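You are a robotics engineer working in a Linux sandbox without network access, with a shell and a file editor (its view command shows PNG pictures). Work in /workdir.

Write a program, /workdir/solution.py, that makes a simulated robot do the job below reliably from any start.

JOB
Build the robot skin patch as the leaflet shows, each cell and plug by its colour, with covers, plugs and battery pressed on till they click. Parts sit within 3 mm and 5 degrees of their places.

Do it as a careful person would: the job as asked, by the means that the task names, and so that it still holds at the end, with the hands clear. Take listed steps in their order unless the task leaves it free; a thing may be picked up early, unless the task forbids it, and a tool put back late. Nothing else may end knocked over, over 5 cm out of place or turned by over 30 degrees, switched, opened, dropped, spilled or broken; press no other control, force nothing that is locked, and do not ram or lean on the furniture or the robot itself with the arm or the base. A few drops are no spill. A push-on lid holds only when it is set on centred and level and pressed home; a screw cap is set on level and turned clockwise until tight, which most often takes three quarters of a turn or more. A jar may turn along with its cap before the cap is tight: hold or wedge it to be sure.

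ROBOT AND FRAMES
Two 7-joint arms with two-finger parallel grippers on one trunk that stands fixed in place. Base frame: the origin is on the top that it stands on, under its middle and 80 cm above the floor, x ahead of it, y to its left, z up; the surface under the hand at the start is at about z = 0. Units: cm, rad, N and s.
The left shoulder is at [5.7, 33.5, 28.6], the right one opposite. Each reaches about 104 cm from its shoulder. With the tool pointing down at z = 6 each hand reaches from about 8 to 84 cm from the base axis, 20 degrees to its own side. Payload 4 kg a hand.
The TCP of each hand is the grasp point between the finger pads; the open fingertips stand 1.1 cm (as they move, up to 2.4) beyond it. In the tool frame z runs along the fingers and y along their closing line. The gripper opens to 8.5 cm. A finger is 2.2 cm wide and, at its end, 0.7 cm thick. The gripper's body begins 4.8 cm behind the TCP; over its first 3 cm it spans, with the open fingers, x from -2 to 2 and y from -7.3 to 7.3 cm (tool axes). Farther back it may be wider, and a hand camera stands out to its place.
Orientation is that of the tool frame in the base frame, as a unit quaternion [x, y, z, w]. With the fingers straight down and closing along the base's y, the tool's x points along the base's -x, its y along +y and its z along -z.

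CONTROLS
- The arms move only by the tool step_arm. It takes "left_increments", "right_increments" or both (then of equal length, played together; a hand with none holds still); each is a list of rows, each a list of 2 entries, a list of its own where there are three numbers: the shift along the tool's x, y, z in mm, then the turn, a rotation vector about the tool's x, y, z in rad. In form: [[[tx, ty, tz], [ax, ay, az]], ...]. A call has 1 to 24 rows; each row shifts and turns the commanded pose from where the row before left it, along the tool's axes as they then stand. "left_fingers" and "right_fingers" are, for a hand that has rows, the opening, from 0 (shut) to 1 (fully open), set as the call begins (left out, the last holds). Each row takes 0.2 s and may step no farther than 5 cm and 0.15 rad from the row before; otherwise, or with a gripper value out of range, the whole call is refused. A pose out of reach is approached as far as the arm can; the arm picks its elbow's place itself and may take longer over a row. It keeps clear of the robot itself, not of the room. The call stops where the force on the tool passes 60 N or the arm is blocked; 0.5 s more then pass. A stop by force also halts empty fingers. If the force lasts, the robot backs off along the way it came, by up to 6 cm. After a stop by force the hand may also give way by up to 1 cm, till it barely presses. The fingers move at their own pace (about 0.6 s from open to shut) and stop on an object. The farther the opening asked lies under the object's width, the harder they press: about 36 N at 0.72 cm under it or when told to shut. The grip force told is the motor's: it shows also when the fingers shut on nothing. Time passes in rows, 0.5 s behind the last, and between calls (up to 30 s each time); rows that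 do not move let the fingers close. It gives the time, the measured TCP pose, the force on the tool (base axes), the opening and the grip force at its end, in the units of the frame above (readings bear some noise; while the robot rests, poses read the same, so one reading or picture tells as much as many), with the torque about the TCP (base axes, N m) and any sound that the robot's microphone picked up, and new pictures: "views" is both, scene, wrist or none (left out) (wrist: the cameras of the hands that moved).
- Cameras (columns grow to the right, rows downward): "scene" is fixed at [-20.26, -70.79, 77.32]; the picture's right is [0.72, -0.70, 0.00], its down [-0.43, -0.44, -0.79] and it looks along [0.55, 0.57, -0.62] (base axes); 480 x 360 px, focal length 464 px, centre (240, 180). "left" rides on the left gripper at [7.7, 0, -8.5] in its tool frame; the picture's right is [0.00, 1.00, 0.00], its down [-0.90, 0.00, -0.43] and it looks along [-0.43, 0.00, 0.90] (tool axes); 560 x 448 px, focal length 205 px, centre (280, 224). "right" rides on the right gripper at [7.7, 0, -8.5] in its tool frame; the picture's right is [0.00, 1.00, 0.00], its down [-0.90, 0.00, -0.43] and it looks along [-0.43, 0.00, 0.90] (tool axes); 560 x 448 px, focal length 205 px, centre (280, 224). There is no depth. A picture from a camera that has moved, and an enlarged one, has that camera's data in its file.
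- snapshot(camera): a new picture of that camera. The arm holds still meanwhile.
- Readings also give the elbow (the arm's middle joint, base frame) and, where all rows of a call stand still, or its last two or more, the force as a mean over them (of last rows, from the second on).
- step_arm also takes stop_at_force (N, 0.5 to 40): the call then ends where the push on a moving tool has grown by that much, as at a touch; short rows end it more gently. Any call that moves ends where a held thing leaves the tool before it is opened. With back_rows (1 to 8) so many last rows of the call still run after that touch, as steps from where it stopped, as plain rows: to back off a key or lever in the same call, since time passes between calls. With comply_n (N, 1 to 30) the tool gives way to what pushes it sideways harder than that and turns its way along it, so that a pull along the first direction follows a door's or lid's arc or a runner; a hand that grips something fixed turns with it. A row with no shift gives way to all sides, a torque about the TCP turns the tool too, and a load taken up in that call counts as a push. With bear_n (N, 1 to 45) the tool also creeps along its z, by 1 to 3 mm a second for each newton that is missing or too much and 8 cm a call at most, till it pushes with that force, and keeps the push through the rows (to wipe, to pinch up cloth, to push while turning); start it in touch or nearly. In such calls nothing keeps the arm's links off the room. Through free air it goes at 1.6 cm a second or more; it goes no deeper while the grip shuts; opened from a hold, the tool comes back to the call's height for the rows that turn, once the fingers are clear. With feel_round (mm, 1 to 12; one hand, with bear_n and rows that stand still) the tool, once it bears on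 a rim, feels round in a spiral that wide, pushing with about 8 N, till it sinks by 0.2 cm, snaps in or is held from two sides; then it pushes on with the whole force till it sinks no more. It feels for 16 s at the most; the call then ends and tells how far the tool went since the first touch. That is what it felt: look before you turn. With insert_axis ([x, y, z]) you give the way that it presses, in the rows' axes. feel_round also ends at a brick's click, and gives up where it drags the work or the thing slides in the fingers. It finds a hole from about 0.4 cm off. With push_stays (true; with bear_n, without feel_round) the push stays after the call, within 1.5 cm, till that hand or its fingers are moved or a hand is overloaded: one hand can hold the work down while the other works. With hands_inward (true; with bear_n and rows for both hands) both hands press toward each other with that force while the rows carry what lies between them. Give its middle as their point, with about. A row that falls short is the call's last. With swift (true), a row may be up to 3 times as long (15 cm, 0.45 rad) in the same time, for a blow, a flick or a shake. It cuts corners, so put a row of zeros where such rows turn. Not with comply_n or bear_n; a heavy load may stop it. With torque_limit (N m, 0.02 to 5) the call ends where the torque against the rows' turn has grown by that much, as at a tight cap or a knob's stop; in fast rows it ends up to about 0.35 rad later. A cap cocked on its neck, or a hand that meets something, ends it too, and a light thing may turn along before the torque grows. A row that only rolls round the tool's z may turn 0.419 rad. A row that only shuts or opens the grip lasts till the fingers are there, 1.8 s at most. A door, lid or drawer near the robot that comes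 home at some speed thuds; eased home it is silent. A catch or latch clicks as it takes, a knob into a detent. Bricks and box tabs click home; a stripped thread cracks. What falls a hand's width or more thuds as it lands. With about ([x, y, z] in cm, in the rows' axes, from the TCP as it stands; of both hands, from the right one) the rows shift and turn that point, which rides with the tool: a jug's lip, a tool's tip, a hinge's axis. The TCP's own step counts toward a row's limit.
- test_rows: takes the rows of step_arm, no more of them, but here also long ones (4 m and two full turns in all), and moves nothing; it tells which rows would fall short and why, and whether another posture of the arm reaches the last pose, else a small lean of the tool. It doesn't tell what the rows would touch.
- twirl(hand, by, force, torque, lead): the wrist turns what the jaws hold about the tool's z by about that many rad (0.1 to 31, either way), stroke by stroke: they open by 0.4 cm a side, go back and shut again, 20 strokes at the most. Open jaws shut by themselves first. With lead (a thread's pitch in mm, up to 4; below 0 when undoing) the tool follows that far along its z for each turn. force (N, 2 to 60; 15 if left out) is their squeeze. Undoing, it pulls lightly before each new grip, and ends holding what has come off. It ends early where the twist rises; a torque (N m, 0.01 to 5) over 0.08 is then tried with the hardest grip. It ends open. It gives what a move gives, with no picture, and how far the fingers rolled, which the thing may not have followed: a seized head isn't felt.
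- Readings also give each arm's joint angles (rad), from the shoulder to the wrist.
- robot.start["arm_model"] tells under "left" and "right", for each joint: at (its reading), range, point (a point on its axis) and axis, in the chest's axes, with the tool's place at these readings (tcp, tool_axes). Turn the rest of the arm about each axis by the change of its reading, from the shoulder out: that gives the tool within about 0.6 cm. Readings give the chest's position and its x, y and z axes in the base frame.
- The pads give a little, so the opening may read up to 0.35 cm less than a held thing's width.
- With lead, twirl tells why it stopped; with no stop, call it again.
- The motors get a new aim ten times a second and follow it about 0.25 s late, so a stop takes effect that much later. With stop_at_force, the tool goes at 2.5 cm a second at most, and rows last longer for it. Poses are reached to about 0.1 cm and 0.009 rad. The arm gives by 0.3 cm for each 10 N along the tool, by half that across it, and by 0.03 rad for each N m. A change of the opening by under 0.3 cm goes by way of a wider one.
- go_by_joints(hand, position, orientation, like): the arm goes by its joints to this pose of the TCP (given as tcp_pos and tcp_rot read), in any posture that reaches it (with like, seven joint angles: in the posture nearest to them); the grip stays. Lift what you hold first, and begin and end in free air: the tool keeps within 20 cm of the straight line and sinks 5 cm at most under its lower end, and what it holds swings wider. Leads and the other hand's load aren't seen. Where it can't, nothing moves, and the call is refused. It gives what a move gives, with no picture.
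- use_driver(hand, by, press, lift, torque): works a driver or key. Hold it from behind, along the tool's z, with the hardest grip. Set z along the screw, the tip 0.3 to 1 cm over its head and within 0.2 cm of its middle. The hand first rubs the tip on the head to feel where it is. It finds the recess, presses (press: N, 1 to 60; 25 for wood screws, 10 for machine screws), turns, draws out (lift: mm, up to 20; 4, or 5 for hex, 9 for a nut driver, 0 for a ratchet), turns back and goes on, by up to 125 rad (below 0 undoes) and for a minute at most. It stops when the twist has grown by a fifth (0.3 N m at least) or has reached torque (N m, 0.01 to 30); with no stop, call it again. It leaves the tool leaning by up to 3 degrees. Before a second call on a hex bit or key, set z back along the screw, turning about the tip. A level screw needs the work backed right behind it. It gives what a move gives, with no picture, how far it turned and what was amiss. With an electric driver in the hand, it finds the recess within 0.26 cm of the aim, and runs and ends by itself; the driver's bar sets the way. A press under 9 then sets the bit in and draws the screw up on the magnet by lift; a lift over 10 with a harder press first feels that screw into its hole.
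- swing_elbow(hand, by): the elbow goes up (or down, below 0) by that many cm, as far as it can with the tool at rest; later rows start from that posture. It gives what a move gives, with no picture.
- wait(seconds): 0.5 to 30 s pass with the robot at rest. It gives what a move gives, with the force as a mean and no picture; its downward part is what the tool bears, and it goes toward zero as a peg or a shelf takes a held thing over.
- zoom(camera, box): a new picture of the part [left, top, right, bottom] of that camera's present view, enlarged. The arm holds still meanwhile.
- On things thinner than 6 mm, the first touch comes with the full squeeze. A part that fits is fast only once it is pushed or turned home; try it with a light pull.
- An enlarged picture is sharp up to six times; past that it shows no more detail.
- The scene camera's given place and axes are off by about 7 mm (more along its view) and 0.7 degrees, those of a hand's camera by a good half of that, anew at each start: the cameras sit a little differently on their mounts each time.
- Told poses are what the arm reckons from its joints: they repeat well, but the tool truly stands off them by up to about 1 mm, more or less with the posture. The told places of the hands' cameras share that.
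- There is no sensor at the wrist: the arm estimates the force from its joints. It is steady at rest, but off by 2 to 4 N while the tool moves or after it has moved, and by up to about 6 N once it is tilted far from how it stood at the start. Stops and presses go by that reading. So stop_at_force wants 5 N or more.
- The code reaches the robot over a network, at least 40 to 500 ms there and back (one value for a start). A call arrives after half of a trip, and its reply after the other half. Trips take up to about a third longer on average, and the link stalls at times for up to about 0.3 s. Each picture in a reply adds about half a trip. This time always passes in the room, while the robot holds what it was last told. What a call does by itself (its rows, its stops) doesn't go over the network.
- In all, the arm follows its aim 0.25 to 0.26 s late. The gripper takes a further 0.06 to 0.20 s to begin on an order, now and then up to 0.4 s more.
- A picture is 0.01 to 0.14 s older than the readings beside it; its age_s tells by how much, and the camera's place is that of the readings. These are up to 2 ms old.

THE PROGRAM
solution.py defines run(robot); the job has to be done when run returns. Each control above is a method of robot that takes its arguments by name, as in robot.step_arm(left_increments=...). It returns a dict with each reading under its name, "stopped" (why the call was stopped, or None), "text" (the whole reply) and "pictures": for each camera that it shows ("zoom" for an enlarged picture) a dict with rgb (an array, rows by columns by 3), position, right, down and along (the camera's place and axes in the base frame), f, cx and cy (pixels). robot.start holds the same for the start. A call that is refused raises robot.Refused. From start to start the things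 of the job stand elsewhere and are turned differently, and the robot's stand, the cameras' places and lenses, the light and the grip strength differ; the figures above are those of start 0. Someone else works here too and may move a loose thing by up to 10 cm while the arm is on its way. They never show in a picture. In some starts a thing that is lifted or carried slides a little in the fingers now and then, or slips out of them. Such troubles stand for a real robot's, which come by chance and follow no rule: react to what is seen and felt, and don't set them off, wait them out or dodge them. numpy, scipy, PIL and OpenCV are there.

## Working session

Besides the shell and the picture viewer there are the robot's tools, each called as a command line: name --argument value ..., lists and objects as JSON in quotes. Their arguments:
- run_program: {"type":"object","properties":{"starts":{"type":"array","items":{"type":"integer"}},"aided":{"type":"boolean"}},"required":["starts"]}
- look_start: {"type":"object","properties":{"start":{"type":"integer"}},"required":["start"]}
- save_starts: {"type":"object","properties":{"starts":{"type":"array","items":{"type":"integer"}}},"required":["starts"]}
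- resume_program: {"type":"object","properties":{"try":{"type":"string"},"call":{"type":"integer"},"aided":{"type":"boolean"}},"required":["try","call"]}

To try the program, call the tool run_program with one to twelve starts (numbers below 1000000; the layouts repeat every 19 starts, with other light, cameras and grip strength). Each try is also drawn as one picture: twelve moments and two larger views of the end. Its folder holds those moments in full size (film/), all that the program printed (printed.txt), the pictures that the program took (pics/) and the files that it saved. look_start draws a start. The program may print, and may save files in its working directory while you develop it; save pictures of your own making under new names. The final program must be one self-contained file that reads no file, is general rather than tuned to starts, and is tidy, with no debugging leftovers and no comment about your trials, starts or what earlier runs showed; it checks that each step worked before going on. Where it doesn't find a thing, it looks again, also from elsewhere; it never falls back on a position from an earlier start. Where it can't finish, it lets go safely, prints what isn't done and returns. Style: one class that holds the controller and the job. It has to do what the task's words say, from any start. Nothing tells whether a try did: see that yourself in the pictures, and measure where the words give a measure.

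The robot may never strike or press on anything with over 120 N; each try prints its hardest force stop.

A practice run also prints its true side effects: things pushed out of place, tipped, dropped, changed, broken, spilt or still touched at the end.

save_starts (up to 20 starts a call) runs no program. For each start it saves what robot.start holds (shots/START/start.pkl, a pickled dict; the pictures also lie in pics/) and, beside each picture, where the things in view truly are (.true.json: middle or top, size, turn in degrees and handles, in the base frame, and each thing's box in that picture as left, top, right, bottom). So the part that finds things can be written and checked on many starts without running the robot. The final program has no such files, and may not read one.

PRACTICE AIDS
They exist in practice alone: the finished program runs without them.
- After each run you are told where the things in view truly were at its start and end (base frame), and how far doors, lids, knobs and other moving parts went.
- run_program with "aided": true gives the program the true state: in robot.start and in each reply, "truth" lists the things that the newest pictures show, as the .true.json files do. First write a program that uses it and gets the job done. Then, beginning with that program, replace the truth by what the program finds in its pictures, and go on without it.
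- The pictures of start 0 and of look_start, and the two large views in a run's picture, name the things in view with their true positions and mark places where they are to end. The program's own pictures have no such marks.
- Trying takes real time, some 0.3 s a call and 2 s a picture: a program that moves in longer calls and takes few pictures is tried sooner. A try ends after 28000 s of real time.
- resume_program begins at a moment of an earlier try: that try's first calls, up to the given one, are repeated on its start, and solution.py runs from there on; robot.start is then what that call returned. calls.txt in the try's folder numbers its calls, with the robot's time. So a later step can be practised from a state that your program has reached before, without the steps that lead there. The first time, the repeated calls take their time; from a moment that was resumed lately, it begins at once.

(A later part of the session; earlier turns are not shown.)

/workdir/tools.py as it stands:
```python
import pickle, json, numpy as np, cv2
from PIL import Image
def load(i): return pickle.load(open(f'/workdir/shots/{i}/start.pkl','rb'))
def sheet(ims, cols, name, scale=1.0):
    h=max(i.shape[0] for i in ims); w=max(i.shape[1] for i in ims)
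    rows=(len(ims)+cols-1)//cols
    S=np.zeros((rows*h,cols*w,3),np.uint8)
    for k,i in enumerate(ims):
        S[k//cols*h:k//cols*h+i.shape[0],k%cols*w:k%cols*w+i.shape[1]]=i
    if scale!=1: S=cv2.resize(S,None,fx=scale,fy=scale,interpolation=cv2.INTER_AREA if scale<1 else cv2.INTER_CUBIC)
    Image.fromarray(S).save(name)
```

run_program --starts '[11,12,13,14,15,16,17,18]' --aided true

```text
start 11: the program ran to its end; ended at 41 s after 24 calls; force stops 0; side effects: none; picture: runs/006_start11/film.png
truly, at the start (base frame, cm): skin carrier middle [23.2, -3.5, 1.0], turned -87.0 degrees; range cell middle [27.3, 33.3, 1.5], turned 22.0 degrees; force cell middle [31.4, 25.7, 1.5], turned 106.0 degrees; heat cell middle [33.0, 36.7, 1.5], turned -90.0 degrees; force cell middle [21.2, 39.4, 1.5], turned -45.0 degrees; force cell middle [23.6, 20.6, 1.5], turned 148.0 degrees; range cell middle [35.5, 31.3, 1.5], turned 156.0 degrees; heat cell middle [28.8, 18.8, 1.5], turned 176.0 degrees; skin hub middle [15.1, -24.4, 1.5], turned -94.0 degrees; cell cover middle [33.2, -23.0, 1.5], turned -90.0 degrees; cell cover middle [33.2, -30.0, 1.5], turned -90.0 degrees; cell cover middle [33.2, -37.0, 1.5], turned -90.0 degrees; cell cover middle [26.6, -56.5, 0.9], turned 155.0 degrees; cell cover middle [25.2, -21.4, 1.5], turned -127.0 degrees; cell cover middle [25.7, -30.0, 1.5], turned -90.0 degrees; cell cover middle [22.3, -37.6, 1.5], turned -158.0 degrees
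truly, at the end (base frame, cm): skin carrier middle [23.2, -3.5, 1.0], turned -87.0 degrees; range cell middle [27.3, 33.3, 1.5], turned 22.0 degrees; force cell middle [31.4, 25.7, 1.5], turned 106.0 degrees; heat cell middle [33.0, 36.7, 1.5], turned -90.0 degrees; force cell middle [21.2, 39.4, 1.5], turned -45.0 degrees; force cell middle [23.6, 20.6, 1.5], turned 148.0 degrees; range cell middle [35.5, 31.3, 1.5], turned 156.0 degrees; heat cell middle [28.8, 18.8, 1.5], turned 176.0 degrees; skin hub middle [15.1, -24.4, 1.5], turned -94.0 degrees; cell cover middle [33.2, -23.0, 1.5], turned -90.0 degrees; cell cover middle [33.2, -30.0, 1.5], turned -90.0 degrees; cell cover middle [33.2, -37.0, 1.5], turned -90.0 degrees; cell cover middle [26.6, -56.5, 0.9], turned 155.0 degrees; cell cover middle [25.2, -21.4, 1.5], turned -127.0 degrees; cell cover middle [25.7, -30.0, 1.5], turned -90.0 degrees; cell cover middle [22.3, -37.6, 1.5], turned -158.0 degrees
[0.211, 0.433, -0.511, 1.457, 0.216, 1.307, 2.4] [-0.394, 0.574, -1.035, 1.531, 0.503, 1.323, 2.447]
left [36. 25. 31.] [-0.04 -0.03 -0.07] [-0.0038 -0.0012  0.003 ] [-0.098, 0.031, -0.361, 1.824, 0.009, 1.288, 2.274] [7.0, 33.69, 70.6]
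right [ 36. -25.  31.] [-0.01  0.06  0.04] [-0.0044 -0.0007 -0.0011] [-0.74, 0.091, -1.072, 1.805, 0.087, 1.295, 2.189] [7.81, -35.81, 70.5]
left [28.  28.  29.5] [-0.05  0.05  0.02] [-0.    -0.006  0.004] [-0.274, -0.19, -0.391, 2.049, -0.075, 1.265, -0.093] [-1.98, 31.39, 69.9]
right [ 28.  -32.   29.5] [0.01 0.   0.12] [ 0.002  0.002 -0.002] [-1.229, -0.349, -0.871, 2.04, -0.272, 1.342, 0.452] [0.29, -19.3, 68.0]
left [18.7 -3.5 14. ] [ 0.01 -0.01  0.03] [0.002 0.002 0.002] [0.742, 0.504, -0.682, 1.936, 0.415, 0.846, -1.646] [21.22, 20.01, 65.6]
left [23.2  1.  14. ] [0.04 0.   0.04] [-0.0014  0.0014 -0.0028] [0.305, 0.651, -1.136, 2.004, 0.728, 0.967, -0.243] [30.12, 26.4, 62.4]
left [27.7 -3.5 14. ] [ 0.07 -0.05  0.04] [-0.006  0.     0.002] [0.271, 0.993, -1.429, 1.806, 1.028, 1.323, 1.171] [39.9, 24.7, 52.1]
left [23.2 -0.5 22. ] [ 0.09 -0.03  0.12] [ 0.0042 -0.0014  0.0028] [0.264, 0.552, -1.234, 1.824, 0.565, 1.183, -0.113] [27.0, 28.28, 64.68]
left [28.  35.  29.5] [-0.1  -0.01  0.06] [ 0.0028 -0.      0.0028] [-1.237, 0.857, -2.232, 2.044, 0.644, 1.688, 0.45] [14.8, 63.19, 56.51]
right [18.7 -3.5 14. ] [-0.04 -0.03  0.01] [-0.     0.004 -0.   ] [-1.07, -0.752, -1.644, 2.129, -0.855, 1.129, -0.143] [-9.1, -8.01, 58.91]
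right [23.2 -8.  14. ] [ 0.04 -0.01  0.03] [-0.      0.0028 -0.    ] [-1.396, -0.443, -2.026, 2.18, -0.548, 0.838, 1.29] [1.4, -15.0, 66.29]
right [27.7 -3.5 14. ] [0.03 0.02 0.09] [ 0.    -0.004 -0.004] [-1.789, -0.426, -2.503, 2.007, -0.342, 0.813, 2.618] [8.19, -15.29, 66.69]
right [23.2 -6.5 22. ] [ 0.05 -0.01  0.09] [ 0.      0.     -0.0028] [-1.246, -0.281, -1.96, 2.002, -0.3, 1.049, 0.995] [0.8, -21.79, 68.79]
right [ 28.  -35.   29.5] [0.06 0.02 0.11] [ 0.0028  0.     -0.    ] [-1.536, 0.606, -2.126, 2.039, 0.506, 1.466, 0.833] [5.3, -56.59, 63.51]

start 12: the program ran to its end; ended at 47 s after 24 calls; force stops 0; side effects: none; picture: runs/006_start12/film.png
truly, at the start (base frame, cm): skin carrier middle [31.0, 0.4, 1.0], turned -91.0 degrees; range cell middle [31.2, 34.9, 1.5], turned -90.0 degrees; force cell middle [41.1, 29.1, 1.5], turned 170.0 degrees; heat cell middle [41.9, 43.6, 1.4], turned 133.0 degrees; force cell middle [32.9, 40.4, 1.5], turned -6.0 degrees; force cell middle [31.2, 28.1, 1.5], turned -90.0 degrees; range cell middle [41.2, 35.8, 1.5], turned 10.0 degrees; heat cell middle [35.3, 22.8, 1.5], turned -78.0 degrees; skin hub middle [20.9, -20.0, 1.5], turned -89.0 degrees; cell cover middle [38.2, -18.0, 1.5], turned -90.0 degrees; cell cover middle [38.2, -25.0, 1.5], turned -90.0 degrees; cell cover middle [39.9, -32.5, 1.5], turned 85.0 degrees; cell cover middle [38.0, -50.8, 0.9], turned -174.0 degrees; cell cover middle [30.7, -18.0, 1.5], turned -90.0 degrees; cell cover middle [32.3, -25.9, 1.5], turned 0.0 degrees; cell cover middle [30.7, -32.0, 1.5], turned -90.0 degrees
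truly, at the end (base frame, cm): skin carrier middle [31.0, 0.4, 1.0], turned -91.0 degrees; range cell middle [31.2, 34.9, 1.5], turned -90.0 degrees; force cell middle [41.1, 29.1, 1.5], turned 170.0 degrees; heat cell middle [41.9, 43.6, 1.4], turned 133.0 degrees; force cell middle [32.9, 40.4, 1.5], turned -6.0 degrees; force cell middle [31.2, 28.1, 1.5], turned -90.0 degrees; range cell middle [41.2, 35.8, 1.5], turned 10.0 degrees; heat cell middle [35.3, 22.8, 1.5], turned -78.0 degrees; skin hub middle [20.9, -20.0, 1.5], turned -89.0 degrees; cell cover middle [38.2, -18.0, 1.5], turned -90.0 degrees; cell cover middle [38.2, -25.0, 1.5], turned -90.0 degrees; cell cover middle [39.9, -32.5, 1.5], turned 85.0 degrees; cell cover middle [38.0, -50.8, 0.9], turned -174.0 degrees; cell cover middle [30.7, -18.0, 1.5], turned -90.0 degrees; cell cover middle [32.3, -25.9, 1.5], turned 0.0 degrees; cell cover middle [30.7, -32.0, 1.5], turned -90.0 degrees
[-0.602, 0.319, -1.196, 1.653, 0.302, 1.375, 2.505] [-0.372, 0.492, -0.944, 1.471, 0.4, 1.381, 2.552]
left [36. 25. 31.] [-0.01 -0.07  0.  ] [0.0019 0.0006 0.003 ] [-0.768, 0.096, -1.101, 1.806, 0.091, 1.293, 2.183] [7.89, 36.01, 70.51]
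right [ 36. -25.  31.] [-0.03  0.03 -0.08] [ 0.0038 -0.0012 -0.003 ] [-0.609, 0.065, -0.904, 1.813, 0.049, 1.286, 2.231] [7.31, -34.91, 70.59]
left [28.  28.  29.5] [-0.01  0.01  0.03] [-0.    -0.002  0.002] [-1.208, -0.408, -0.939, 2.035, -0.335, 1.367, 0.379] [-0.9, 17.22, 66.99]
right [ 28.  -32.   29.5] [-0.03  0.07  0.08] [-0.002 -0.    -0.002] [-1.038, -0.29, -0.784, 2.046, -0.209, 1.309, 0.33] [-0.89, -22.71, 68.8]
left [26.5  0.4 14. ] [-0.07 -0.01  0.04] [ 0.002 -0.002  0.   ] [-1.328, -0.833, -1.73, 1.936, -0.892, 1.213, -0.066] [-2.79, 2.71, 56.41]
left [31.   4.9 14. ] [-0.07 -0.04  0.03] [-0.     -0.0028  0.    ] [-1.623, -0.585, -2.089, 1.969, -0.625, 0.956, 1.417] [5.81, 9.29, 63.4]
left [35.5  0.4 14. ] [ 0.02 -0.02  0.06] [0.002 0.    0.002] [-1.957, -0.562, -2.545, 1.768, -0.38, 0.93, 2.71] [13.0, 11.32, 63.99]
left [31.   3.4 22. ] [0.02 0.   0.1 ] [-0.0042 -0.0014 -0.0028] [-1.543, -0.475, -2.019, 1.801, -0.468, 1.164, 1.246] [3.99, 13.3, 65.8]
left [28.  35.  29.5] [-0.04 -0.05  0.09] [-0.0057  0.     -0.0028] [-1.66, 0.518, -2.119, 2.04, 0.438, 1.405, 0.976] [2.71, 53.11, 65.38]
right [26.5  0.4 14. ] [-0.02  0.01 -0.01] [-0.004  0.002 -0.002] [-1.379, -0.733, -1.89, 1.913, -0.789, 1.108, -0.19] [-0.81, -5.19, 59.42]
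right [31.  -4.1 14. ] [-0.02  0.05  0.03] [-0.0028 -0.     -0.0028] [-1.731, -0.52, -2.286, 1.95, -0.499, 0.897, 1.274] [7.81, -11.7, 64.81]
right [35.5  0.4 14. ] [0.01 0.07 0.05] [-0.004  0.    -0.004] [-2.065, -0.541, -2.728, 1.749, -0.264, 0.908, 2.587] [14.81, -12.9, 64.5]
right [31.  -2.6 22. ] [0.   0.09 0.14] [ 0.0028  0.0028 -0.0028] [-1.679, -0.405, -2.262, 1.782, -0.349, 1.119, 1.101] [6.31, -15.89, 67.09]
right [ 28.  -35.   29.5] [-0.05  0.04  0.05] [ 0.0057  0.0028 -0.0014] [-1.81, 0.422, -2.129, 2.042, 0.36, 1.349, 1.124] [0.6, -48.89, 67.19]

start 13: the program ran to its end; ended at 40 s after 24 calls; force stops 0; side effects: none; picture: runs/006_start13/film.png
truly, at the start (base frame, cm): skin carrier middle [31.4, -4.6, 1.0], turned -91.0 degrees; range cell middle [29.0, 33.1, 1.5], turned -164.0 degrees; force cell middle [37.3, 24.7, 1.5], turned 70.0 degrees; heat cell middle [40.3, 37.6, 1.5], turned 159.0 degrees; force cell middle [30.1, 39.2, 1.5], turned -53.0 degrees; force cell middle [26.7, 18.9, 1.5], turned -99.0 degrees; range cell middle [38.0, 29.9, 1.5], turned -90.0 degrees; heat cell middle [39.4, 12.8, 1.5], turned 171.0 degrees; skin hub middle [21.0, -25.1, 1.5], turned -22.0 degrees; cell cover middle [38.2, -23.0, 1.5], turned -90.0 degrees; cell cover middle [38.2, -30.0, 1.5], turned -90.0 degrees; cell cover middle [38.2, -37.0, 1.5], turned -90.0 degrees; cell cover middle [27.3, -54.0, 0.9], turned -106.0 degrees; cell cover middle [30.7, -23.0, 1.5], turned -90.0 degrees; cell cover middle [30.7, -30.0, 1.5], turned -90.0 degrees; cell cover middle [27.2, -37.6, 1.5], turned -9.0 degrees
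truly, at the end (base frame, cm): skin carrier middle [31.4, -4.6, 1.0], turned -91.0 degrees; range cell middle [29.0, 33.1, 1.5], turned -164.0 degrees; force cell middle [37.3, 24.7, 1.5], turned 70.0 degrees; heat cell middle [40.3, 37.6, 1.5], turned 159.0 degrees; force cell middle [30.1, 39.2, 1.5], turned -53.0 degrees; force cell middle [26.7, 18.9, 1.5], turned -99.0 degrees; range cell middle [38.0, 29.9, 1.5], turned -90.0 degrees; heat cell middle [39.4, 12.8, 1.5], turned 171.0 degrees; skin hub middle [21.0, -25.1, 1.5], turned -22.0 degrees; cell cover middle [38.2, -23.0, 1.5], turned -90.0 degrees; cell cover middle [38.2, -30.0, 1.5], turned -90.0 degrees; cell cover middle [38.2, -37.0, 1.5], turned -90.0 degrees; cell cover middle [27.3, -54.0, 0.9], turned -106.0 degrees; cell cover middle [30.7, -23.0, 1.5], turned -90.0 degrees; cell cover middle [30.7, -30.0, 1.5], turned -90.0 degrees; cell cover middle [27.2, -37.6, 1.5], turned -9.0 degrees
[0.176, 0.421, -0.52, 1.508, 0.213, 1.269, 2.419] [-0.735, 0.661, -1.475, 1.587, 0.658, 1.501, 2.37]
left [36. 25. 31.] [-0.04 -0.02  0.01] [-0.0013 -0.0025  0.003 ] [-0.108, 0.028, -0.374, 1.824, 0.01, 1.288, 2.271] [6.9, 33.7, 70.58]
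right [ 36. -25.  31.] [ 0.    0.04 -0.01] [-0.0012 -0.0038  0.0014] [-0.988, 0.335, -1.587, 1.806, 0.346, 1.351, 1.866] [12.3, -44.71, 68.49]
left [28.  28.  29.5] [ 0.   -0.05  0.07] [-0.002 -0.002 -0.002] [-0.284, -0.187, -0.401, 2.044, -0.077, 1.269, -0.086] [-1.9, 31.31, 69.88]
right [ 28.  -32.   29.5] [0.04 0.02 0.03] [-0.004 -0.    -0.002] [-2.096, 0.262, -2.316, 2.047, 0.204, 1.281, -0.297] [-0.61, -41.2, 69.31]
left [26.9 -4.6 14. ] [ 0.07 -0.01  0.09] [-0.002 -0.002 -0.004] [0.621, 0.576, -0.648, 1.798, 0.429, 0.911, -1.457] [24.68, 20.39, 64.09]
left [31.4 -0.1 14. ] [0.08 0.06 0.1 ] [-0.0014  0.0014  0.    ] [0.243, 0.719, -1.058, 1.831, 0.726, 1.038, -0.023] [32.7, 27.31, 60.62]
left [35.9 -4.6 14. ] [ 0.05 -0.04  0.12] [0.    0.006 0.   ] [0.229, 1.025, -1.351, 1.606, 1.014, 1.365, 1.426] [40.9, 25.89, 50.99]
left [31.4 -1.6 22. ] [ 0.06 -0.01  0.15] [-0.     -0.0028  0.    ] [0.232, 0.634, -1.143, 1.665, 0.607, 1.244, 0.065] [30.0, 28.31, 62.79]
left [28.  35.  29.5] [-0.01  0.04  0.13] [-0.0014 -0.0042 -0.0028] [-1.374, 0.745, -2.178, 2.042, 0.592, 1.58, 0.625] [10.01, 60.91, 59.8]
right [26.9 -4.6 14. ] [-0.05  0.02  0.03] [-0.002  0.002 -0.   ] [-1.876, -0.38, -2.628, 2.049, -0.262, 0.777, -0.597] [9.09, -17.29, 67.5]
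right [31.4 -9.1 14. ] [ 0.06 -0.04  0.12] [ 0.0028  0.     -0.    ] [-2.049, -0.372, -2.616, 2.061, -0.265, 0.773, 1.166] [11.62, -18.39, 67.7]
right [35.9 -4.6 14. ] [0.05 0.03 0.11] [0.    0.002 0.   ] [-2.128, -0.482, -2.702, 1.861, -0.265, 0.859, 2.697] [14.89, -15.3, 65.71]
right [31.4 -7.6 22. ] [-0.02  0.    0.15] [0.0028 0.0028 0.0014] [-1.703, -0.328, -2.218, 1.885, -0.302, 1.077, 1.178] [6.29, -18.91, 68.3]
right [ 28.  -35.   29.5] [-0.1   0.06  0.06] [ 0.0028  0.     -0.0057] [-1.847, 0.407, -2.145, 2.044, 0.344, 1.34, 1.148] [0.1, -48.11, 67.49]

start 14: the program ran to its end; ended at 42 s after 24 calls; force stops 0; side effects: none; picture: runs/006_start14/film.png
truly, at the start (base frame, cm): skin carrier middle [27.0, -9.1, 1.0], turned -84.0 degrees; range cell middle [31.2, 24.9, 1.5], turned -90.0 degrees; force cell middle [40.3, 17.8, 1.5], turned -115.0 degrees; heat cell middle [42.8, 35.1, 1.3], turned 83.0 degrees; force cell middle [25.4, 37.1, 1.2], turned -150.0 degrees; force cell middle [31.2, 18.1, 1.5], turned -90.0 degrees; range cell middle [38.0, 24.9, 1.5], turned -90.0 degrees; heat cell middle [35.5, 8.8, 1.5], turned -68.0 degrees; skin hub middle [23.8, -33.4, 1.5], turned -176.0 degrees; cell cover middle [38.2, -28.0, 1.5], turned -90.0 degrees; cell cover middle [38.2, -35.0, 1.5], turned -90.0 degrees; cell cover middle [38.2, -42.0, 1.5], turned -90.0 degrees; cell cover middle [34.7, -54.3, 1.3], turned -23.0 degrees; cell cover middle [30.7, -28.0, 1.5], turned -90.0 degrees; cell cover middle [30.7, -35.0, 1.5], turned -90.0 degrees; cell cover middle [30.7, -42.0, 1.5], turned -90.0 degrees
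truly, at the end (base frame, cm): skin carrier middle [27.0, -9.1, 1.0], turned -84.0 degrees; range cell middle [31.2, 24.9, 1.5], turned -90.0 degrees; force cell middle [40.3, 17.8, 1.5], turned -115.0 degrees; heat cell middle [42.8, 35.1, 1.3], turned 83.0 degrees; force cell middle [25.4, 37.1, 1.2], turned -150.0 degrees; force cell middle [31.2, 18.1, 1.5], turned -90.0 degrees; range cell middle [38.0, 24.9, 1.5], turned -90.0 degrees; heat cell middle [35.5, 8.8, 1.5], turned -68.0 degrees; skin hub middle [23.8, -33.4, 1.5], turned -176.0 degrees; cell cover middle [38.2, -28.0, 1.5], turned -90.0 degrees; cell cover middle [38.2, -35.0, 1.5], turned -90.0 degrees; cell cover middle [38.2, -42.0, 1.5], turned -90.0 degrees; cell cover middle [34.7, -54.3, 1.3], turned -23.0 degrees; cell cover middle [30.7, -28.0, 1.5], turned -90.0 degrees; cell cover middle [30.7, -35.0, 1.5], turned -90.0 degrees; cell cover middle [30.7, -42.0, 1.5], turned -90.0 degrees
[0.3, 0.183, -0.415, 1.548, 0.073, 1.426, 2.421] [-0.744, 0.492, -1.335, 1.463, 0.478, 1.555, 2.571]
left [36. 25. 31.] [-0.02  0.   -0.01] [ 0.0012 -0.0038  0.003 ] [0.052, 0.024, -0.211, 1.827, 0.007, 1.288, 2.274] [6.91, 33.5, 70.72]
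right [ 36. -25.  31.] [-0.07 -0.03 -0.05] [ 0.0032 -0.0031 -0.003 ] [-0.956, 0.162, -1.354, 1.81, 0.162, 1.297, 2.1] [8.7, -38.59, 70.19]
left [28.  28.  29.5] [ 0.   -0.01  0.04] [-0.002  0.     0.   ] [-0.129, -0.178, -0.278, 2.047, -0.052, 1.267, -0.129] [-1.69, 32.58, 70.0]
right [ 28.  -32.   29.5] [0.   0.03 0.05] [ 0.002 -0.002  0.002] [-1.538, -0.525, -0.925, 2.046, -0.419, 1.443, 0.74] [4.49, -11.51, 64.7]
left [22.5 -9.1 14. ] [-0.02 -0.03  0.06] [ 0.     0.002 -0.002] [0.796, 0.609, -0.609, 1.721, 0.414, 0.942, -1.567] [23.1, 16.42, 63.3]
left [27.  -4.6 14. ] [ 0.03 -0.02  0.03] [-0.0028  0.      0.0028] [0.417, 0.733, -1.033, 1.789, 0.724, 1.052, -0.157] [31.69, 22.51, 60.21]
left [31.5 -9.1 14. ] [ 0.03 -0.02  0.08] [-0.004  0.004  0.006] [0.377, 1.026, -1.326, 1.569, 1.009, 1.36, 1.319] [39.5, 20.91, 50.92]
left [27.  -6.1 22. ] [-0.04  0.    0.19] [-0.0014 -0.0014  0.    ] [0.412, 0.644, -1.101, 1.62, 0.6, 1.251, -0.056] [29.08, 23.91, 62.59]
left [28.  35.  29.5] [-0.1   0.04  0.06] [-0.0042 -0.0014  0.    ] [-1.335, 0.784, -2.196, 2.044, 0.609, 1.611, 0.571] [11.4, 61.9, 58.82]
right [22.5 -9.1 14. ] [-0.11 -0.01  0.11] [-0.     0.002  0.002] [0.534, 0.269, -0.517, 2.229, 0.206, 0.689, -1.192] [15.71, -28.0, 69.19]
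right [ 27.  -13.6  14. ] [-0.04 -0.04  0.11] [-0.0028 -0.     -0.    ] [0.007, 0.353, -0.915, 2.232, 0.422, 0.735, 0.356] [20.09, -33.7, 68.2]
right [31.5 -9.1 14. ] [-0.03 -0.02  0.13] [0.002 0.002 0.   ] [-0.084, 0.7, -1.26, 2.044, 0.801, 1.018, 1.555] [32.51, -36.21, 61.1]
right [ 27.  -12.1  22. ] [-0.06  0.03  0.21] [ 0.0014 -0.0014 -0.0028] [-0.164, 0.201, -1.08, 2.053, 0.211, 1.002, 0.546] [13.6, -35.11, 69.9]
right [ 28.  -35.   29.5] [-0.06 -0.04  0.18] [ 0.0014 -0.0014 -0.0028] [-0.634, -0.204, -0.414, 2.051, -0.089, 1.278, 1.822] [-1.39, -28.3, 69.69]

start 15: the program ran to its end; ended at 40 s after 24 calls; force stops 0; side effects: none; picture: runs/006_start15/film.png
truly, at the start (base frame, cm): skin carrier middle [23.3, -5.1, 1.0], turned -93.0 degrees; range cell middle [31.2, 29.9, 1.5], turned -90.0 degrees; force cell middle [40.8, 24.9, 1.5], turned -60.0 degrees; heat cell middle [42.9, 38.5, 1.2], turned 35.0 degrees; force cell middle [35.9, 35.5, 1.5], turned -81.0 degrees; force cell middle [29.9, 21.7, 1.5], turned -61.0 degrees; range cell middle [38.0, 29.9, 1.5], turned -90.0 degrees; heat cell middle [38.0, 16.3, 1.5], turned -90.0 degrees; skin hub middle [19.4, -28.9, 1.4], turned 120.0 degrees; cell cover middle [38.2, -23.0, 1.5], turned -90.0 degrees; cell cover middle [38.2, -30.0, 1.5], turned -90.0 degrees; cell cover middle [40.7, -36.4, 1.5], turned 179.0 degrees; cell cover middle [37.5, -47.0, 1.5], turned -9.0 degrees; cell cover middle [31.9, -22.9, 1.5], turned 90.0 degrees; cell cover middle [30.7, -30.0, 1.5], turned -90.0 degrees; cell cover middle [30.9, -39.0, 1.5], turned -98.0 degrees
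truly, at the end (base frame, cm): skin carrier middle [23.3, -5.1, 1.0], turned -93.0 degrees; range cell middle [31.2, 29.9, 1.5], turned -90.0 degrees; force cell middle [40.8, 24.9, 1.5], turned -60.0 degrees; heat cell middle [42.9, 38.5, 1.2], turned 35.0 degrees; force cell middle [35.9, 35.5, 1.5], turned -81.0 degrees; force cell middle [29.9, 21.7, 1.5], turned -61.0 degrees; range cell middle [38.0, 29.9, 1.5], turned -90.0 degrees; heat cell middle [38.0, 16.3, 1.5], turned -90.0 degrees; skin hub middle [19.4, -28.9, 1.4], turned 120.0 degrees; cell cover middle [38.2, -23.0, 1.5], turned -90.0 degrees; cell cover middle [38.2, -30.0, 1.5], turned -90.0 degrees; cell cover middle [40.7, -36.4, 1.5], turned 179.0 degrees; cell cover middle [37.5, -47.0, 1.5], turned -9.0 degrees; cell cover middle [31.9, -22.9, 1.5], turned 90.0 degrees; cell cover middle [30.7, -30.0, 1.5], turned -90.0 degrees; cell cover middle [30.9, -39.0, 1.5], turned -98.0 degrees
[-0.112, 0.305, -0.665, 1.667, 0.197, 1.237, 2.546] [-0.742, 0.618, -1.459, 1.541, 0.614, 1.531, 2.421]
left [36. 25. 31.] [ 0.01  0.   -0.05] [-0.0031  0.0032  0.0011] [-0.271, 0.042, -0.541, 1.817, 0.019, 1.29, 2.264] [7.21, 33.98, 70.61]
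right [ 36. -25.  31.] [-0.04  0.05  0.07] [ 0.0006  0.0019 -0.003 ] [-0.984, 0.3, -1.543, 1.803, 0.309, 1.342, 1.911] [11.6, -43.49, 69.0]
left [28.  28.  29.5] [-0.03  0.04  0.04] [-0.002  0.    -0.002] [-0.506, -0.206, -0.565, 2.04, -0.115, 1.276, -0.016] [-2.09, 29.18, 69.69]
right [ 28.  -32.   29.5] [0.04 0.03 0.05] [ 0.002  0.002 -0.   ] [-2.115, 0.26, -2.321, 2.046, 0.194, 1.281, -0.279] [-0.68, -41.0, 69.41]
left [18.8 -5.1 14. ] [-0.04 -0.01  0.06] [ 0.004 -0.    -0.004] [0.689, 0.574, -0.808, 1.883, 0.522, 0.909, -1.747] [23.78, 19.2, 64.11]
left [23.3 -0.6 14. ] [ 0.03 -0.03  0.1 ] [0.     0.0028 0.0028] [0.304, 0.759, -1.248, 1.955, 0.833, 1.077, -0.354] [33.51, 25.42, 59.5]
left [27.8 -5.1 14. ] [ 0.01 -0.02  0.05] [ 0.     0.002 -0.004] [0.307, 1.073, -1.496, 1.754, 1.087, 1.417, 1.14] [41.31, 23.01, 49.2]
left [23.3 -2.1 22. ] [ 0.02 -0.02  0.2 ] [ 0.0014 -0.0042  0.    ] [0.281, 0.651, -1.332, 1.782, 0.672, 1.262, -0.223] [30.32, 27.0, 62.41]
left [28.  35.  29.5] [-0.04 -0.05  0.12] [-0.     -0.0028 -0.0014] [-1.145, 0.935, -2.286, 2.046, 0.672, 1.77, 0.332] [18.4, 64.21, 53.9]
right [18.8 -5.1 14. ] [-0.02  0.02  0.07] [0.    0.    0.002] [-1.628, -0.293, -2.592, 2.183, -0.232, 0.721, -0.806] [5.0, -20.4, 68.8]
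right [23.3 -9.6 14. ] [ 0.03 -0.02  0.08] [-0.0014  0.0014 -0.    ] [-1.862, -0.258, -2.627, 2.227, -0.197, 0.702, 0.944] [7.51, -21.9, 69.23]
right [27.8 -5.1 14. ] [ 0.05 -0.07  0.06] [0.    0.004 0.   ] [-1.957, -0.374, -2.69, 2.046, -0.232, 0.773, 2.55] [10.2, -17.9, 67.7]
right [23.3 -8.1 22. ] [0.01 0.04 0.15] [ 0.0028  0.     -0.    ] [-1.478, -0.161, -2.265, 2.039, -0.148, 1.004, 0.857] [3.79, -26.01, 69.99]
right [ 28.  -35.   29.5] [-0.09 -0.03  0.12] [ 0.0028  0.     -0.    ] [-1.733, 0.471, -2.124, 2.04, 0.401, 1.377, 1.047] [1.48, -51.2, 66.29]

start 16: the program ran to its end; ended at 50 s after 24 calls; force stops 0; side effects: none; picture: runs/006_start16/film.png
truly, at the start (base frame, cm): skin carrier middle [23.4, -3.0, 1.0], turned -93.0 degrees; range cell middle [27.7, 29.5, 1.5], turned -69.0 degrees; force cell middle [33.0, 23.1, 1.5], turned -90.0 degrees; heat cell middle [36.1, 36.6, 1.5], turned -1.0 degrees; force cell middle [29.2, 39.8, 1.5], turned 115.0 degrees; force cell middle [26.2, 23.1, 1.5], turned -90.0 degrees; range cell middle [33.0, 29.9, 1.5], turned -90.0 degrees; heat cell middle [31.6, 17.7, 1.5], turned 78.0 degrees; skin hub middle [14.9, -21.9, 1.4], turned -59.0 degrees; cell cover middle [33.2, -23.0, 1.5], turned -90.0 degrees; cell cover middle [34.7, -30.0, 1.5], turned 79.0 degrees; cell cover middle [33.2, -37.0, 1.5], turned -90.0 degrees; cell cover middle [31.0, -54.9, 0.9], turned 45.0 degrees; cell cover middle [25.7, -23.0, 1.5], turned -90.0 degrees; cell cover middle [25.7, -30.0, 1.5], turned -90.0 degrees; cell cover middle [25.7, -37.0, 1.5], turned -90.0 degrees
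truly, at the end (base frame, cm): skin carrier middle [23.4, -3.0, 1.0], turned -93.0 degrees; range cell middle [27.7, 29.5, 1.5], turned -69.0 degrees; force cell middle [33.0, 23.1, 1.5], turned -90.0 degrees; heat cell middle [36.1, 36.6, 1.5], turned -1.0 degrees; force cell middle [29.2, 39.8, 1.5], turned 115.0 degrees; force cell middle [26.2, 23.1, 1.5], turned -90.0 degrees; range cell middle [33.0, 29.9, 1.5], turned -90.0 degrees; heat cell middle [31.6, 17.7, 1.5], turned 78.0 degrees; skin hub middle [14.9, -21.9, 1.4], turned -59.0 degrees; cell cover middle [33.2, -23.0, 1.5], turned -90.0 degrees; cell cover middle [34.7, -30.0, 1.5], turned 79.0 degrees; cell cover middle [33.2, -37.0, 1.5], turned -90.0 degrees; cell cover middle [31.0, -54.9, 0.9], turned 45.0 degrees; cell cover middle [25.7, -23.0, 1.5], turned -90.0 degrees; cell cover middle [25.7, -30.0, 1.5], turned -90.0 degrees; cell cover middle [25.7, -37.0, 1.5], turned -90.0 degrees
[-0.222, 0.414, -0.621, 1.566, 0.25, 1.243, 2.7] [-0.593, 0.614, -1.339, 1.491, 0.599, 1.504, 2.4]
left [36. 25. 31.] [ 0.02  0.02 -0.02] [-0.0038 -0.0012 -0.0014] [-0.291, 0.04, -0.56, 1.819, 0.019, 1.288, 2.269] [7.1, 34.0, 70.6]
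right [ 36. -25.  31.] [ 0.01 -0.03  0.01] [ 0.0019 -0.0006 -0.003 ] [-0.986, 0.244, -1.477, 1.805, 0.25, 1.319, 1.99] [10.31, -41.6, 69.58]
left [28.  28.  29.5] [-0.01  0.02  0.05] [-0.    -0.004 -0.004] [-0.496, -0.204, -0.56, 2.042, -0.113, 1.272, -0.019] [-2.1, 29.31, 69.7]
right [ 28.  -32.   29.5] [0.05 0.02 0.06] [ 0.    -0.002  0.002] [-1.623, -0.588, -0.922, 2.044, -0.461, 1.489, 0.834] [6.51, -9.2, 63.3]
left [18.9 -3.  14. ] [-0.05 -0.07 -0.04] [-0.    -0.002 -0.006] [0.654, 0.536, -0.808, 1.95, 0.508, 0.869, -1.728] [23.19, 20.7, 65.01]
left [23.4  1.5 14. ] [-0.01 -0.02  0.03] [-0.0042  0.0014  0.0028] [0.239, 0.738, -1.276, 2.014, 0.834, 1.049, -0.351] [33.29, 27.3, 60.09]
left [27.9 -3.  14. ] [-0.01 -0.03  0.04] [0.004 0.004 0.   ] [0.257, 1.068, -1.52, 1.81, 1.086, 1.414, 1.129] [41.71, 24.8, 49.39]
left [23.4  0.  22. ] [-0.03 -0.1   0.12] [-0.0014 -0.0014  0.    ] [0.206, 0.635, -1.377, 1.838, 0.665, 1.241, -0.215] [30.19, 28.99, 62.8]
left [28.  35.  29.5] [-0.08 -0.03  0.05] [-0.0028  0.     -0.0028] [-1.14, 0.941, -2.286, 2.046, 0.672, 1.773, 0.325] [18.6, 64.3, 53.83]
right [18.9 -3.  14. ] [-0.14 -0.01 -0.01] [-0.002  0.004  0.004] [0.796, 0.335, -0.459, 2.126, 0.22, 0.728, -1.395] [15.92, -23.7, 68.41]
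right [23.4 -7.5 14. ] [-0.06 -0.03 -0.01] [ 0.0028  0.     -0.    ] [0.295, 0.389, -0.857, 2.175, 0.433, 0.75, 0.133] [21.11, -29.2, 67.71]
right [27.9 -3.  14. ] [-0.05 -0.07  0.01] [0.002 0.004 0.002] [0.148, 0.723, -1.216, 1.979, 0.798, 1.035, 1.401] [33.19, -29.9, 60.6]
right [23.4 -6.  22. ] [-0.04 -0.04  0.1 ] [-0.0028 -0.     -0.0028] [0.166, 0.267, -1.004, 1.99, 0.264, 1.023, 0.278] [16.62, -32.08, 69.3]
right [ 28.  -35.   29.5] [ 0.01 -0.01  0.11] [ 0.0014  0.0014 -0.    ] [-0.464, -0.19, -0.29, 2.053, -0.058, 1.274, 1.766] [-1.48, -29.9, 69.89]

start 17: the program ran to its end; ended at 46 s after 24 calls; force stops 0; side effects: none; picture: runs/006_start17/film.png
truly, at the start (base frame, cm): skin carrier middle [27.2, 2.7, 1.0], turned -86.0 degrees; range cell middle [31.2, 34.9, 1.5], turned -90.0 degrees; force cell middle [38.0, 28.1, 1.5], turned -90.0 degrees; heat cell middle [39.8, 43.1, 1.5], turned -20.0 degrees; force cell middle [28.4, 46.1, 1.4], turned -121.0 degrees; force cell middle [29.0, 23.3, 1.5], turned -2.0 degrees; range cell middle [38.0, 34.9, 1.5], turned -90.0 degrees; heat cell middle [35.1, 21.7, 1.5], turned 77.0 degrees; skin hub middle [22.3, -24.9, 1.5], turned -43.0 degrees; cell cover middle [40.2, -19.5, 1.5], turned -95.0 degrees; cell cover middle [39.6, -26.5, 1.5], turned -95.0 degrees; cell cover middle [40.6, -35.7, 1.5], turned -104.0 degrees; cell cover middle [30.5, -49.5, 0.9], turned -69.0 degrees; cell cover middle [32.7, -18.9, 1.5], turned -95.0 degrees; cell cover middle [32.1, -25.8, 1.5], turned -95.0 degrees; cell cover middle [31.5, -32.8, 1.5], turned -95.0 degrees
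truly, at the end (base frame, cm): skin carrier middle [27.2, 2.7, 1.0], turned -86.0 degrees; range cell middle [31.2, 34.9, 1.5], turned -90.0 degrees; force cell middle [38.0, 28.1, 1.5], turned -90.0 degrees; heat cell middle [39.8, 43.1, 1.5], turned -20.0 degrees; force cell middle [28.4, 46.1, 1.4], turned -121.0 degrees; force cell middle [29.0, 23.3, 1.5], turned -2.0 degrees; range cell middle [38.0, 34.9, 1.5], turned -90.0 degrees; heat cell middle [35.1, 21.7, 1.5], turned 77.0 degrees; skin hub middle [22.3, -24.9, 1.5], turned -43.0 degrees; cell cover middle [40.2, -19.5, 1.5], turned -95.0 degrees; cell cover middle [39.6, -26.5, 1.5], turned -95.0 degrees; cell cover middle [40.6, -35.7, 1.5], turned -104.0 degrees; cell cover middle [30.5, -49.5, 0.9], turned -69.0 degrees; cell cover middle [32.7, -18.9, 1.5], turned -95.0 degrees; cell cover middle [32.1, -25.8, 1.5], turned -95.0 degrees; cell cover middle [31.5, -32.8, 1.5], turned -95.0 degrees
[-0.759, 0.616, -1.358, 1.695, 0.618, 1.346, 2.433] [-0.356, 0.344, -1.038, 1.511, 0.297, 1.454, 2.452]
left [36. 25. 31.] [-0.02 -0.03  0.04] [ 0.0012 -0.0038  0.0011] [-0.984, 0.241, -1.475, 1.805, 0.25, 1.321, 1.99] [10.3, 41.4, 69.6]
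right [ 36. -25.  31.] [-0.07  0.   -0.05] [ 0.0026 -0.005   0.0033] [-0.63, 0.061, -0.923, 1.817, 0.049, 1.283, 2.238] [7.2, -34.89, 70.6]
left [28.  28.  29.5] [ 0.01 -0.01  0.02] [-0.    -0.002  0.004] [-1.485, -0.604, -0.941, 2.035, -0.48, 1.499, 0.672] [3.08, 8.79, 62.9]
right [ 28.  -32.   29.5] [ 0.02 -0.01  0.07] [-0.006 -0.     0.002] [-1.058, -0.291, -0.798, 2.044, -0.209, 1.309, 0.339] [-0.78, -22.39, 68.81]
left [22.7  2.7 14. ] [-0.06  0.04  0.04] [ 0.002 -0.004  0.002] [0.677, 0.379, -0.503, 2.07, 0.267, 0.754, -1.347] [18.29, 23.92, 67.81]
left [27.2  7.2 14. ] [ 0.02 -0.03  0.12] [0.0042 0.0014 0.0028] [0.183, 0.48, -0.937, 2.091, 0.529, 0.829, 0.127] [24.81, 30.3, 66.08]
left [31.7  2.7 14. ] [-0.06  0.01  0.1 ] [0.    0.006 0.002] [0.093, 0.822, -1.279, 1.894, 0.876, 1.141, 1.426] [36.41, 31.21, 57.71]
left [27.2  5.7 22. ] [-0.06 -0.01  0.18] [0.0042 0.0014 0.    ] [0.096, 0.368, -1.059, 1.915, 0.365, 1.075, 0.264] [20.6, 32.49, 68.0]
left [28.  35.  29.5] [-0.1   0.1   0.19] [-0.     -0.0028  0.    ] [-0.674, -0.209, -0.443, 2.051, -0.094, 1.279, 1.836] [-1.39, 27.88, 69.69]
right [22.7  2.7 14. ] [-0.1   0.08  0.07] [-0.002 -0.     0.004] [-1.257, -0.754, -1.866, 1.906, -0.808, 1.129, -0.284] [-4.31, -5.59, 58.9]
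right [27.2 -1.8 14. ] [-0.06  0.03  0.07] [ 0.0014  0.0042 -0.    ] [-1.583, -0.527, -2.236, 1.965, -0.531, 0.908, 1.194] [4.71, -11.41, 64.7]
right [31.7  2.7 14. ] [-0.02  0.07  0.1 ] [ 0.    -0.002  0.002] [-1.941, -0.532, -2.697, 1.772, -0.281, 0.899, 2.51] [12.19, -12.2, 64.68]
right [27.2 -0.3 22. ] [-0.07  0.08  0.13] [ 0.0042  0.0014 -0.    ] [-1.522, -0.412, -2.204, 1.794, -0.37, 1.121, 1.014] [3.61, -15.81, 66.89]
right [ 28.  -35.   29.5] [-0.04  0.01  0.11] [0.0042 0.0014 0.0028] [-1.691, 0.497, -2.119, 2.039, 0.421, 1.393, 1.009] [2.1, -52.3, 65.82]

start 18: the program ran to its end; ended at 43 s after 24 calls; force stops 0; side effects: none; picture: runs/006_start18/film.png
truly, at the start (base frame, cm): skin carrier middle [29.8, 4.8, 1.0], turned -91.0 degrees; range cell middle [31.2, 39.9, 1.5], turned -90.0 degrees; force cell middle [41.0, 33.6, 1.5], turned -12.0 degrees; heat cell middle [42.3, 49.9, 1.3], turned 58.0 degrees; force cell middle [31.2, 46.7, 1.5], turned -90.0 degrees; force cell middle [32.6, 35.0, 1.5], turned -157.0 degrees; range cell middle [42.1, 38.8, 1.4], turned 179.0 degrees; heat cell middle [34.7, 24.2, 1.5], turned -74.0 degrees; skin hub middle [20.0, -19.6, 1.5], turned 81.0 degrees; cell cover middle [38.2, -13.0, 1.5], turned -90.0 degrees; cell cover middle [38.2, -20.0, 1.5], turned -90.0 degrees; cell cover middle [38.2, -27.0, 1.5], turned -90.0 degrees; cell cover middle [39.3, -38.2, 1.4], turned 165.0 degrees; cell cover middle [30.7, -13.0, 1.5], turned -90.0 degrees; cell cover middle [30.7, -20.0, 1.5], turned -90.0 degrees; cell cover middle [30.7, -27.0, 1.5], turned -90.0 degrees
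truly, at the end (base frame, cm): skin carrier middle [29.8, 4.8, 1.0], turned -91.0 degrees; range cell middle [31.2, 39.9, 1.5], turned -90.0 degrees; force cell middle [41.0, 33.6, 1.5], turned -12.0 degrees; heat cell middle [42.3, 49.9, 1.3], turned 58.0 degrees; force cell middle [31.2, 46.7, 1.5], turned -90.0 degrees; force cell middle [32.6, 35.0, 1.5], turned -157.0 degrees; range cell middle [42.1, 38.8, 1.4], turned 179.0 degrees; heat cell middle [34.7, 24.2, 1.5], turned -74.0 degrees; skin hub middle [20.0, -19.6, 1.5], turned 81.0 degrees; cell cover middle [38.2, -13.0, 1.5], turned -90.0 degrees; cell cover middle [38.2, -20.0, 1.5], turned -90.0 degrees; cell cover middle [38.2, -27.0, 1.5], turned -90.0 degrees; cell cover middle [39.3, -38.2, 1.4], turned 165.0 degrees; cell cover middle [30.7, -13.0, 1.5], turned -90.0 degrees; cell cover middle [30.7, -20.0, 1.5], turned -90.0 degrees; cell cover middle [30.7, -27.0, 1.5], turned -90.0 degrees
[-0.262, 0.166, -0.648, 1.693, 0.105, 1.316, 2.737] [0.028, 0.401, -0.661, 1.552, 0.253, 1.278, 2.417]
left [36. 25. 31.] [0.   0.04 0.06] [ 0.0031 -0.0032  0.0011] [-0.288, 0.038, -0.564, 1.817, 0.024, 1.29, 2.26] [7.11, 33.99, 70.6]
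right [ 36. -25.  31.] [-0.04 -0.02 -0.02] [-0.0006 -0.0019 -0.003 ] [-0.253, 0.037, -0.524, 1.82, 0.019, 1.288, 2.264] [7.11, -33.91, 70.6]
left [28.  28.  29.5] [-0.04 -0.02  0.07] [-0.    -0.006  0.004] [-0.536, -0.213, -0.588, 2.042, -0.122, 1.274, -0.009] [-2.3, 28.8, 69.59]
right [ 28.  -32.   29.5] [0.   0.02 0.03] [ 0.002  0.002 -0.004] [-0.565, -0.206, -0.469, 2.053, -0.099, 1.276, 0.129] [-1.89, -28.71, 69.69]
left [25.3  4.8 14. ] [-0.07  0.05  0.08] [-0.    -0.004  0.   ] [0.375, 0.438, -0.789, 2.077, 0.442, 0.794, -1.433] [22.51, 27.29, 66.87]
left [29.8  9.3 14. ] [0.03 0.05 0.09] [-0.0014 -0.0014  0.0028] [-0.065, 0.651, -1.237, 2.086, 0.768, 0.97, -0.026] [30.88, 35.59, 62.41]
left [34.3  4.8 14. ] [-0.05  0.03  0.11] [ 0.002 -0.002  0.   ] [-0.016, 1.002, -1.492, 1.888, 1.044, 1.34, 1.356] [41.1, 34.71, 51.78]
left [29.8  7.8 22. ] [0.01 0.04 0.12] [ 0.0028 -0.0057  0.    ] [-0.126, 0.539, -1.363, 1.916, 0.583, 1.173, 0.117] [26.8, 36.71, 65.0]
left [28.  35.  29.5] [-0.07  0.09  0.15] [ 0.0028 -0.0057  0.    ] [-1.323, 0.791, -2.203, 2.044, 0.616, 1.623, 0.557] [11.7, 62.02, 58.6]
right [25.3  4.8 14. ] [-0.01  0.04  0.02] [-0.     0.002 -0.002] [0.599, 0.595, -0.74, 1.815, 0.492, 0.925, -1.559] [25.61, -20.5, 63.69]
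right [29.8  0.3 14. ] [0.03 0.02 0.04] [-0.0014  0.0014 -0.    ] [0.234, 0.763, -1.154, 1.855, 0.796, 1.082, -0.133] [34.11, -27.19, 59.4]
right [34.3  4.8 14. ] [0.   0.05 0.06] [ 0.     0.004 -0.004] [0.241, 1.063, -1.419, 1.637, 1.061, 1.405, 1.344] [41.7, -25.39, 49.59]
right [29.8  1.8 22. ] [-0.04  0.05  0.14] [-0.0014 -0.0042  0.0028] [0.222, 0.675, -1.246, 1.688, 0.67, 1.279, -0.04] [31.38, -28.2, 61.81]
right [ 28.  -35.   29.5] [-0.1   0.03  0.08] [ 0.     -0.0028  0.0028] [-1.281, 0.822, -2.217, 2.046, 0.628, 1.651, 0.506] [13.19, -62.69, 57.6]
```

```bash
cd /workdir; cat >> tools.py <<'E'
import glob
def survey(i):
    return pickle.load(open(sorted(glob.glob(f'/workdir/runs/00[456]_start{i}/survey.pkl'))[-1],'rb'))
E
ls runs/004_start0; python3 -c "
from tools import *
ok=[i for i in range(19) if i not in (2,3,5,10)]
sheet([survey(i)['log'][1]['pic']['rgb'][60:400,40:500] for i in ok],4,'tmp/a.png')
sheet([survey(i)['log'][3]['pic']['rgb'][60:400,40:500] for i in ok],4,'tmp/b.png')
print(survey(0)['log'][1]['rep'])
"
```

```text
calls.txt
film
film.png
pics
printed.txt
solution.py
survey.pkl
{'stopped': None, 'text': '1.75 times; it has an f, cx and cy of its own', '1.75 times; it has an f, cx and cy of its own': '', 'truth': [{'name': 'skin carrier', 'centre': [28.1, 2.6, 1.0], 'size': [25.0, 19.0, 1.9], 'yaw': -90.0, 'tilt': 0, 'foot_top_z': [0.0, 1.9]}, {'name': 'range cell', 'centre': [27.5, 33.3, 1.5], 'size': [3.0, 3.5, 1.8], 'yaw': 5.0, 'tilt': 0, 'foot_top_z': [0.6, 2.5]}, {'name': 'force cell', 'centre': [38.4, 29.1, 1.5], 'size': [3.0, 3.5, 1.8], 'yaw': -90.0, 'tilt': 0, 'foot_top_z': [0.6, 2.5]}, {'name': 'heat cell', 'centre': [33.7, 46.0, 1.5], 'size': [3.0, 3.5, 1.8], 'yaw': -104.0, 'tilt': 0, 'foot_top_z': [0.6, 2.5]}, {'name': 'force cell',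 'centre': [27.7, 41.9, 1.5], 'size': [3.0, 3.5, 1.8], 'yaw': -175.0, 'tilt': 0, 'foot_top_z': [0.6, 2.5]}, {'name': 'force cell', 'centre': [29.2, 27.9, 1.5], 'size': [3.0, 3.5, 1.8], 'yaw': -89.0, 'tilt': 0, 'foot_top_z': [0.6, 2.5]}, {'name': 'range cell', 'centre': [38.3, 35.9, 1.5], 'size': [3.0, 3.5, 1.8], 'yaw': -90.0, 'tilt': 0, 'foot_top_z': [0.6, 2.5]}, {'name': 'heat cell', 'centre': [33.3, 21.7, 1.5], 'size': [3.0, 3.5, 1.8], 'yaw': -97.0, 'tilt': 0, 'foot_top_z': [0.6, 2.5]}, {'name': 'skin hub', 'centre': [22.7, -24.7, 1.5], 'size': [4.0, 10.8, 1.8], 'yaw': -7.0, 'tilt': 0, 'foot_top_z': [0.6, 2.4]}, {'name': 'cell cover', 'centre': [40.8, -17.8, 1.4], 'size': [4.2, 4.8, 1.9], 'yaw': -12.0, 'tilt': 13, 'foot_top_z': [-0.2, 3.0]}, {'name': 'cell cover', 'centre': [37.3, -26.6, 1.5], 'size': [4.2, 4.8, 1.9], 'yaw': -94.0, 'tilt': 0, 'foot_top_z': [0.6, 2.5]}, {'name': 'cell cover', 'centre': [38.6, -34.8, 1.5], 'size': [4.2, 4.8, 1.9], 'yaw': -70.0, 'tilt': 0, 'foot_top_z': [0.6, 2.5]}, {'name': 'cell cover', 'centre': [36.0, -43.1, 1.5], 'size': [4.2, 4.8, 1.9], 'yaw': 67.0, 'tilt': 0, 'foot_top_z': [0.6, 2.5]}, {'name': 'cell cover', 'centre': [30.3, -19.1, 1.5], 'size': [4.2, 4.8, 1.9], 'yaw': -94.0, 'tilt': 0, 'foot_top_z': [0.6, 2.5]}, {'name': 'cell cover', 'centre': [29.8, -26.1, 1.5], 'size': [4.2, 4.8, 1.9], 'yaw': -94.0, 'tilt': 0, 'foot_top_z': [0.6, 2.5]}, {'name': 'cell cover', 'centre': [29.3, -33.1, 1.5], 'size': [4.2, 4.8, 1.9], 'yaw': -94.0, 'tilt': 0, 'foot_top_z': [0.6, 2.5]}]}
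```

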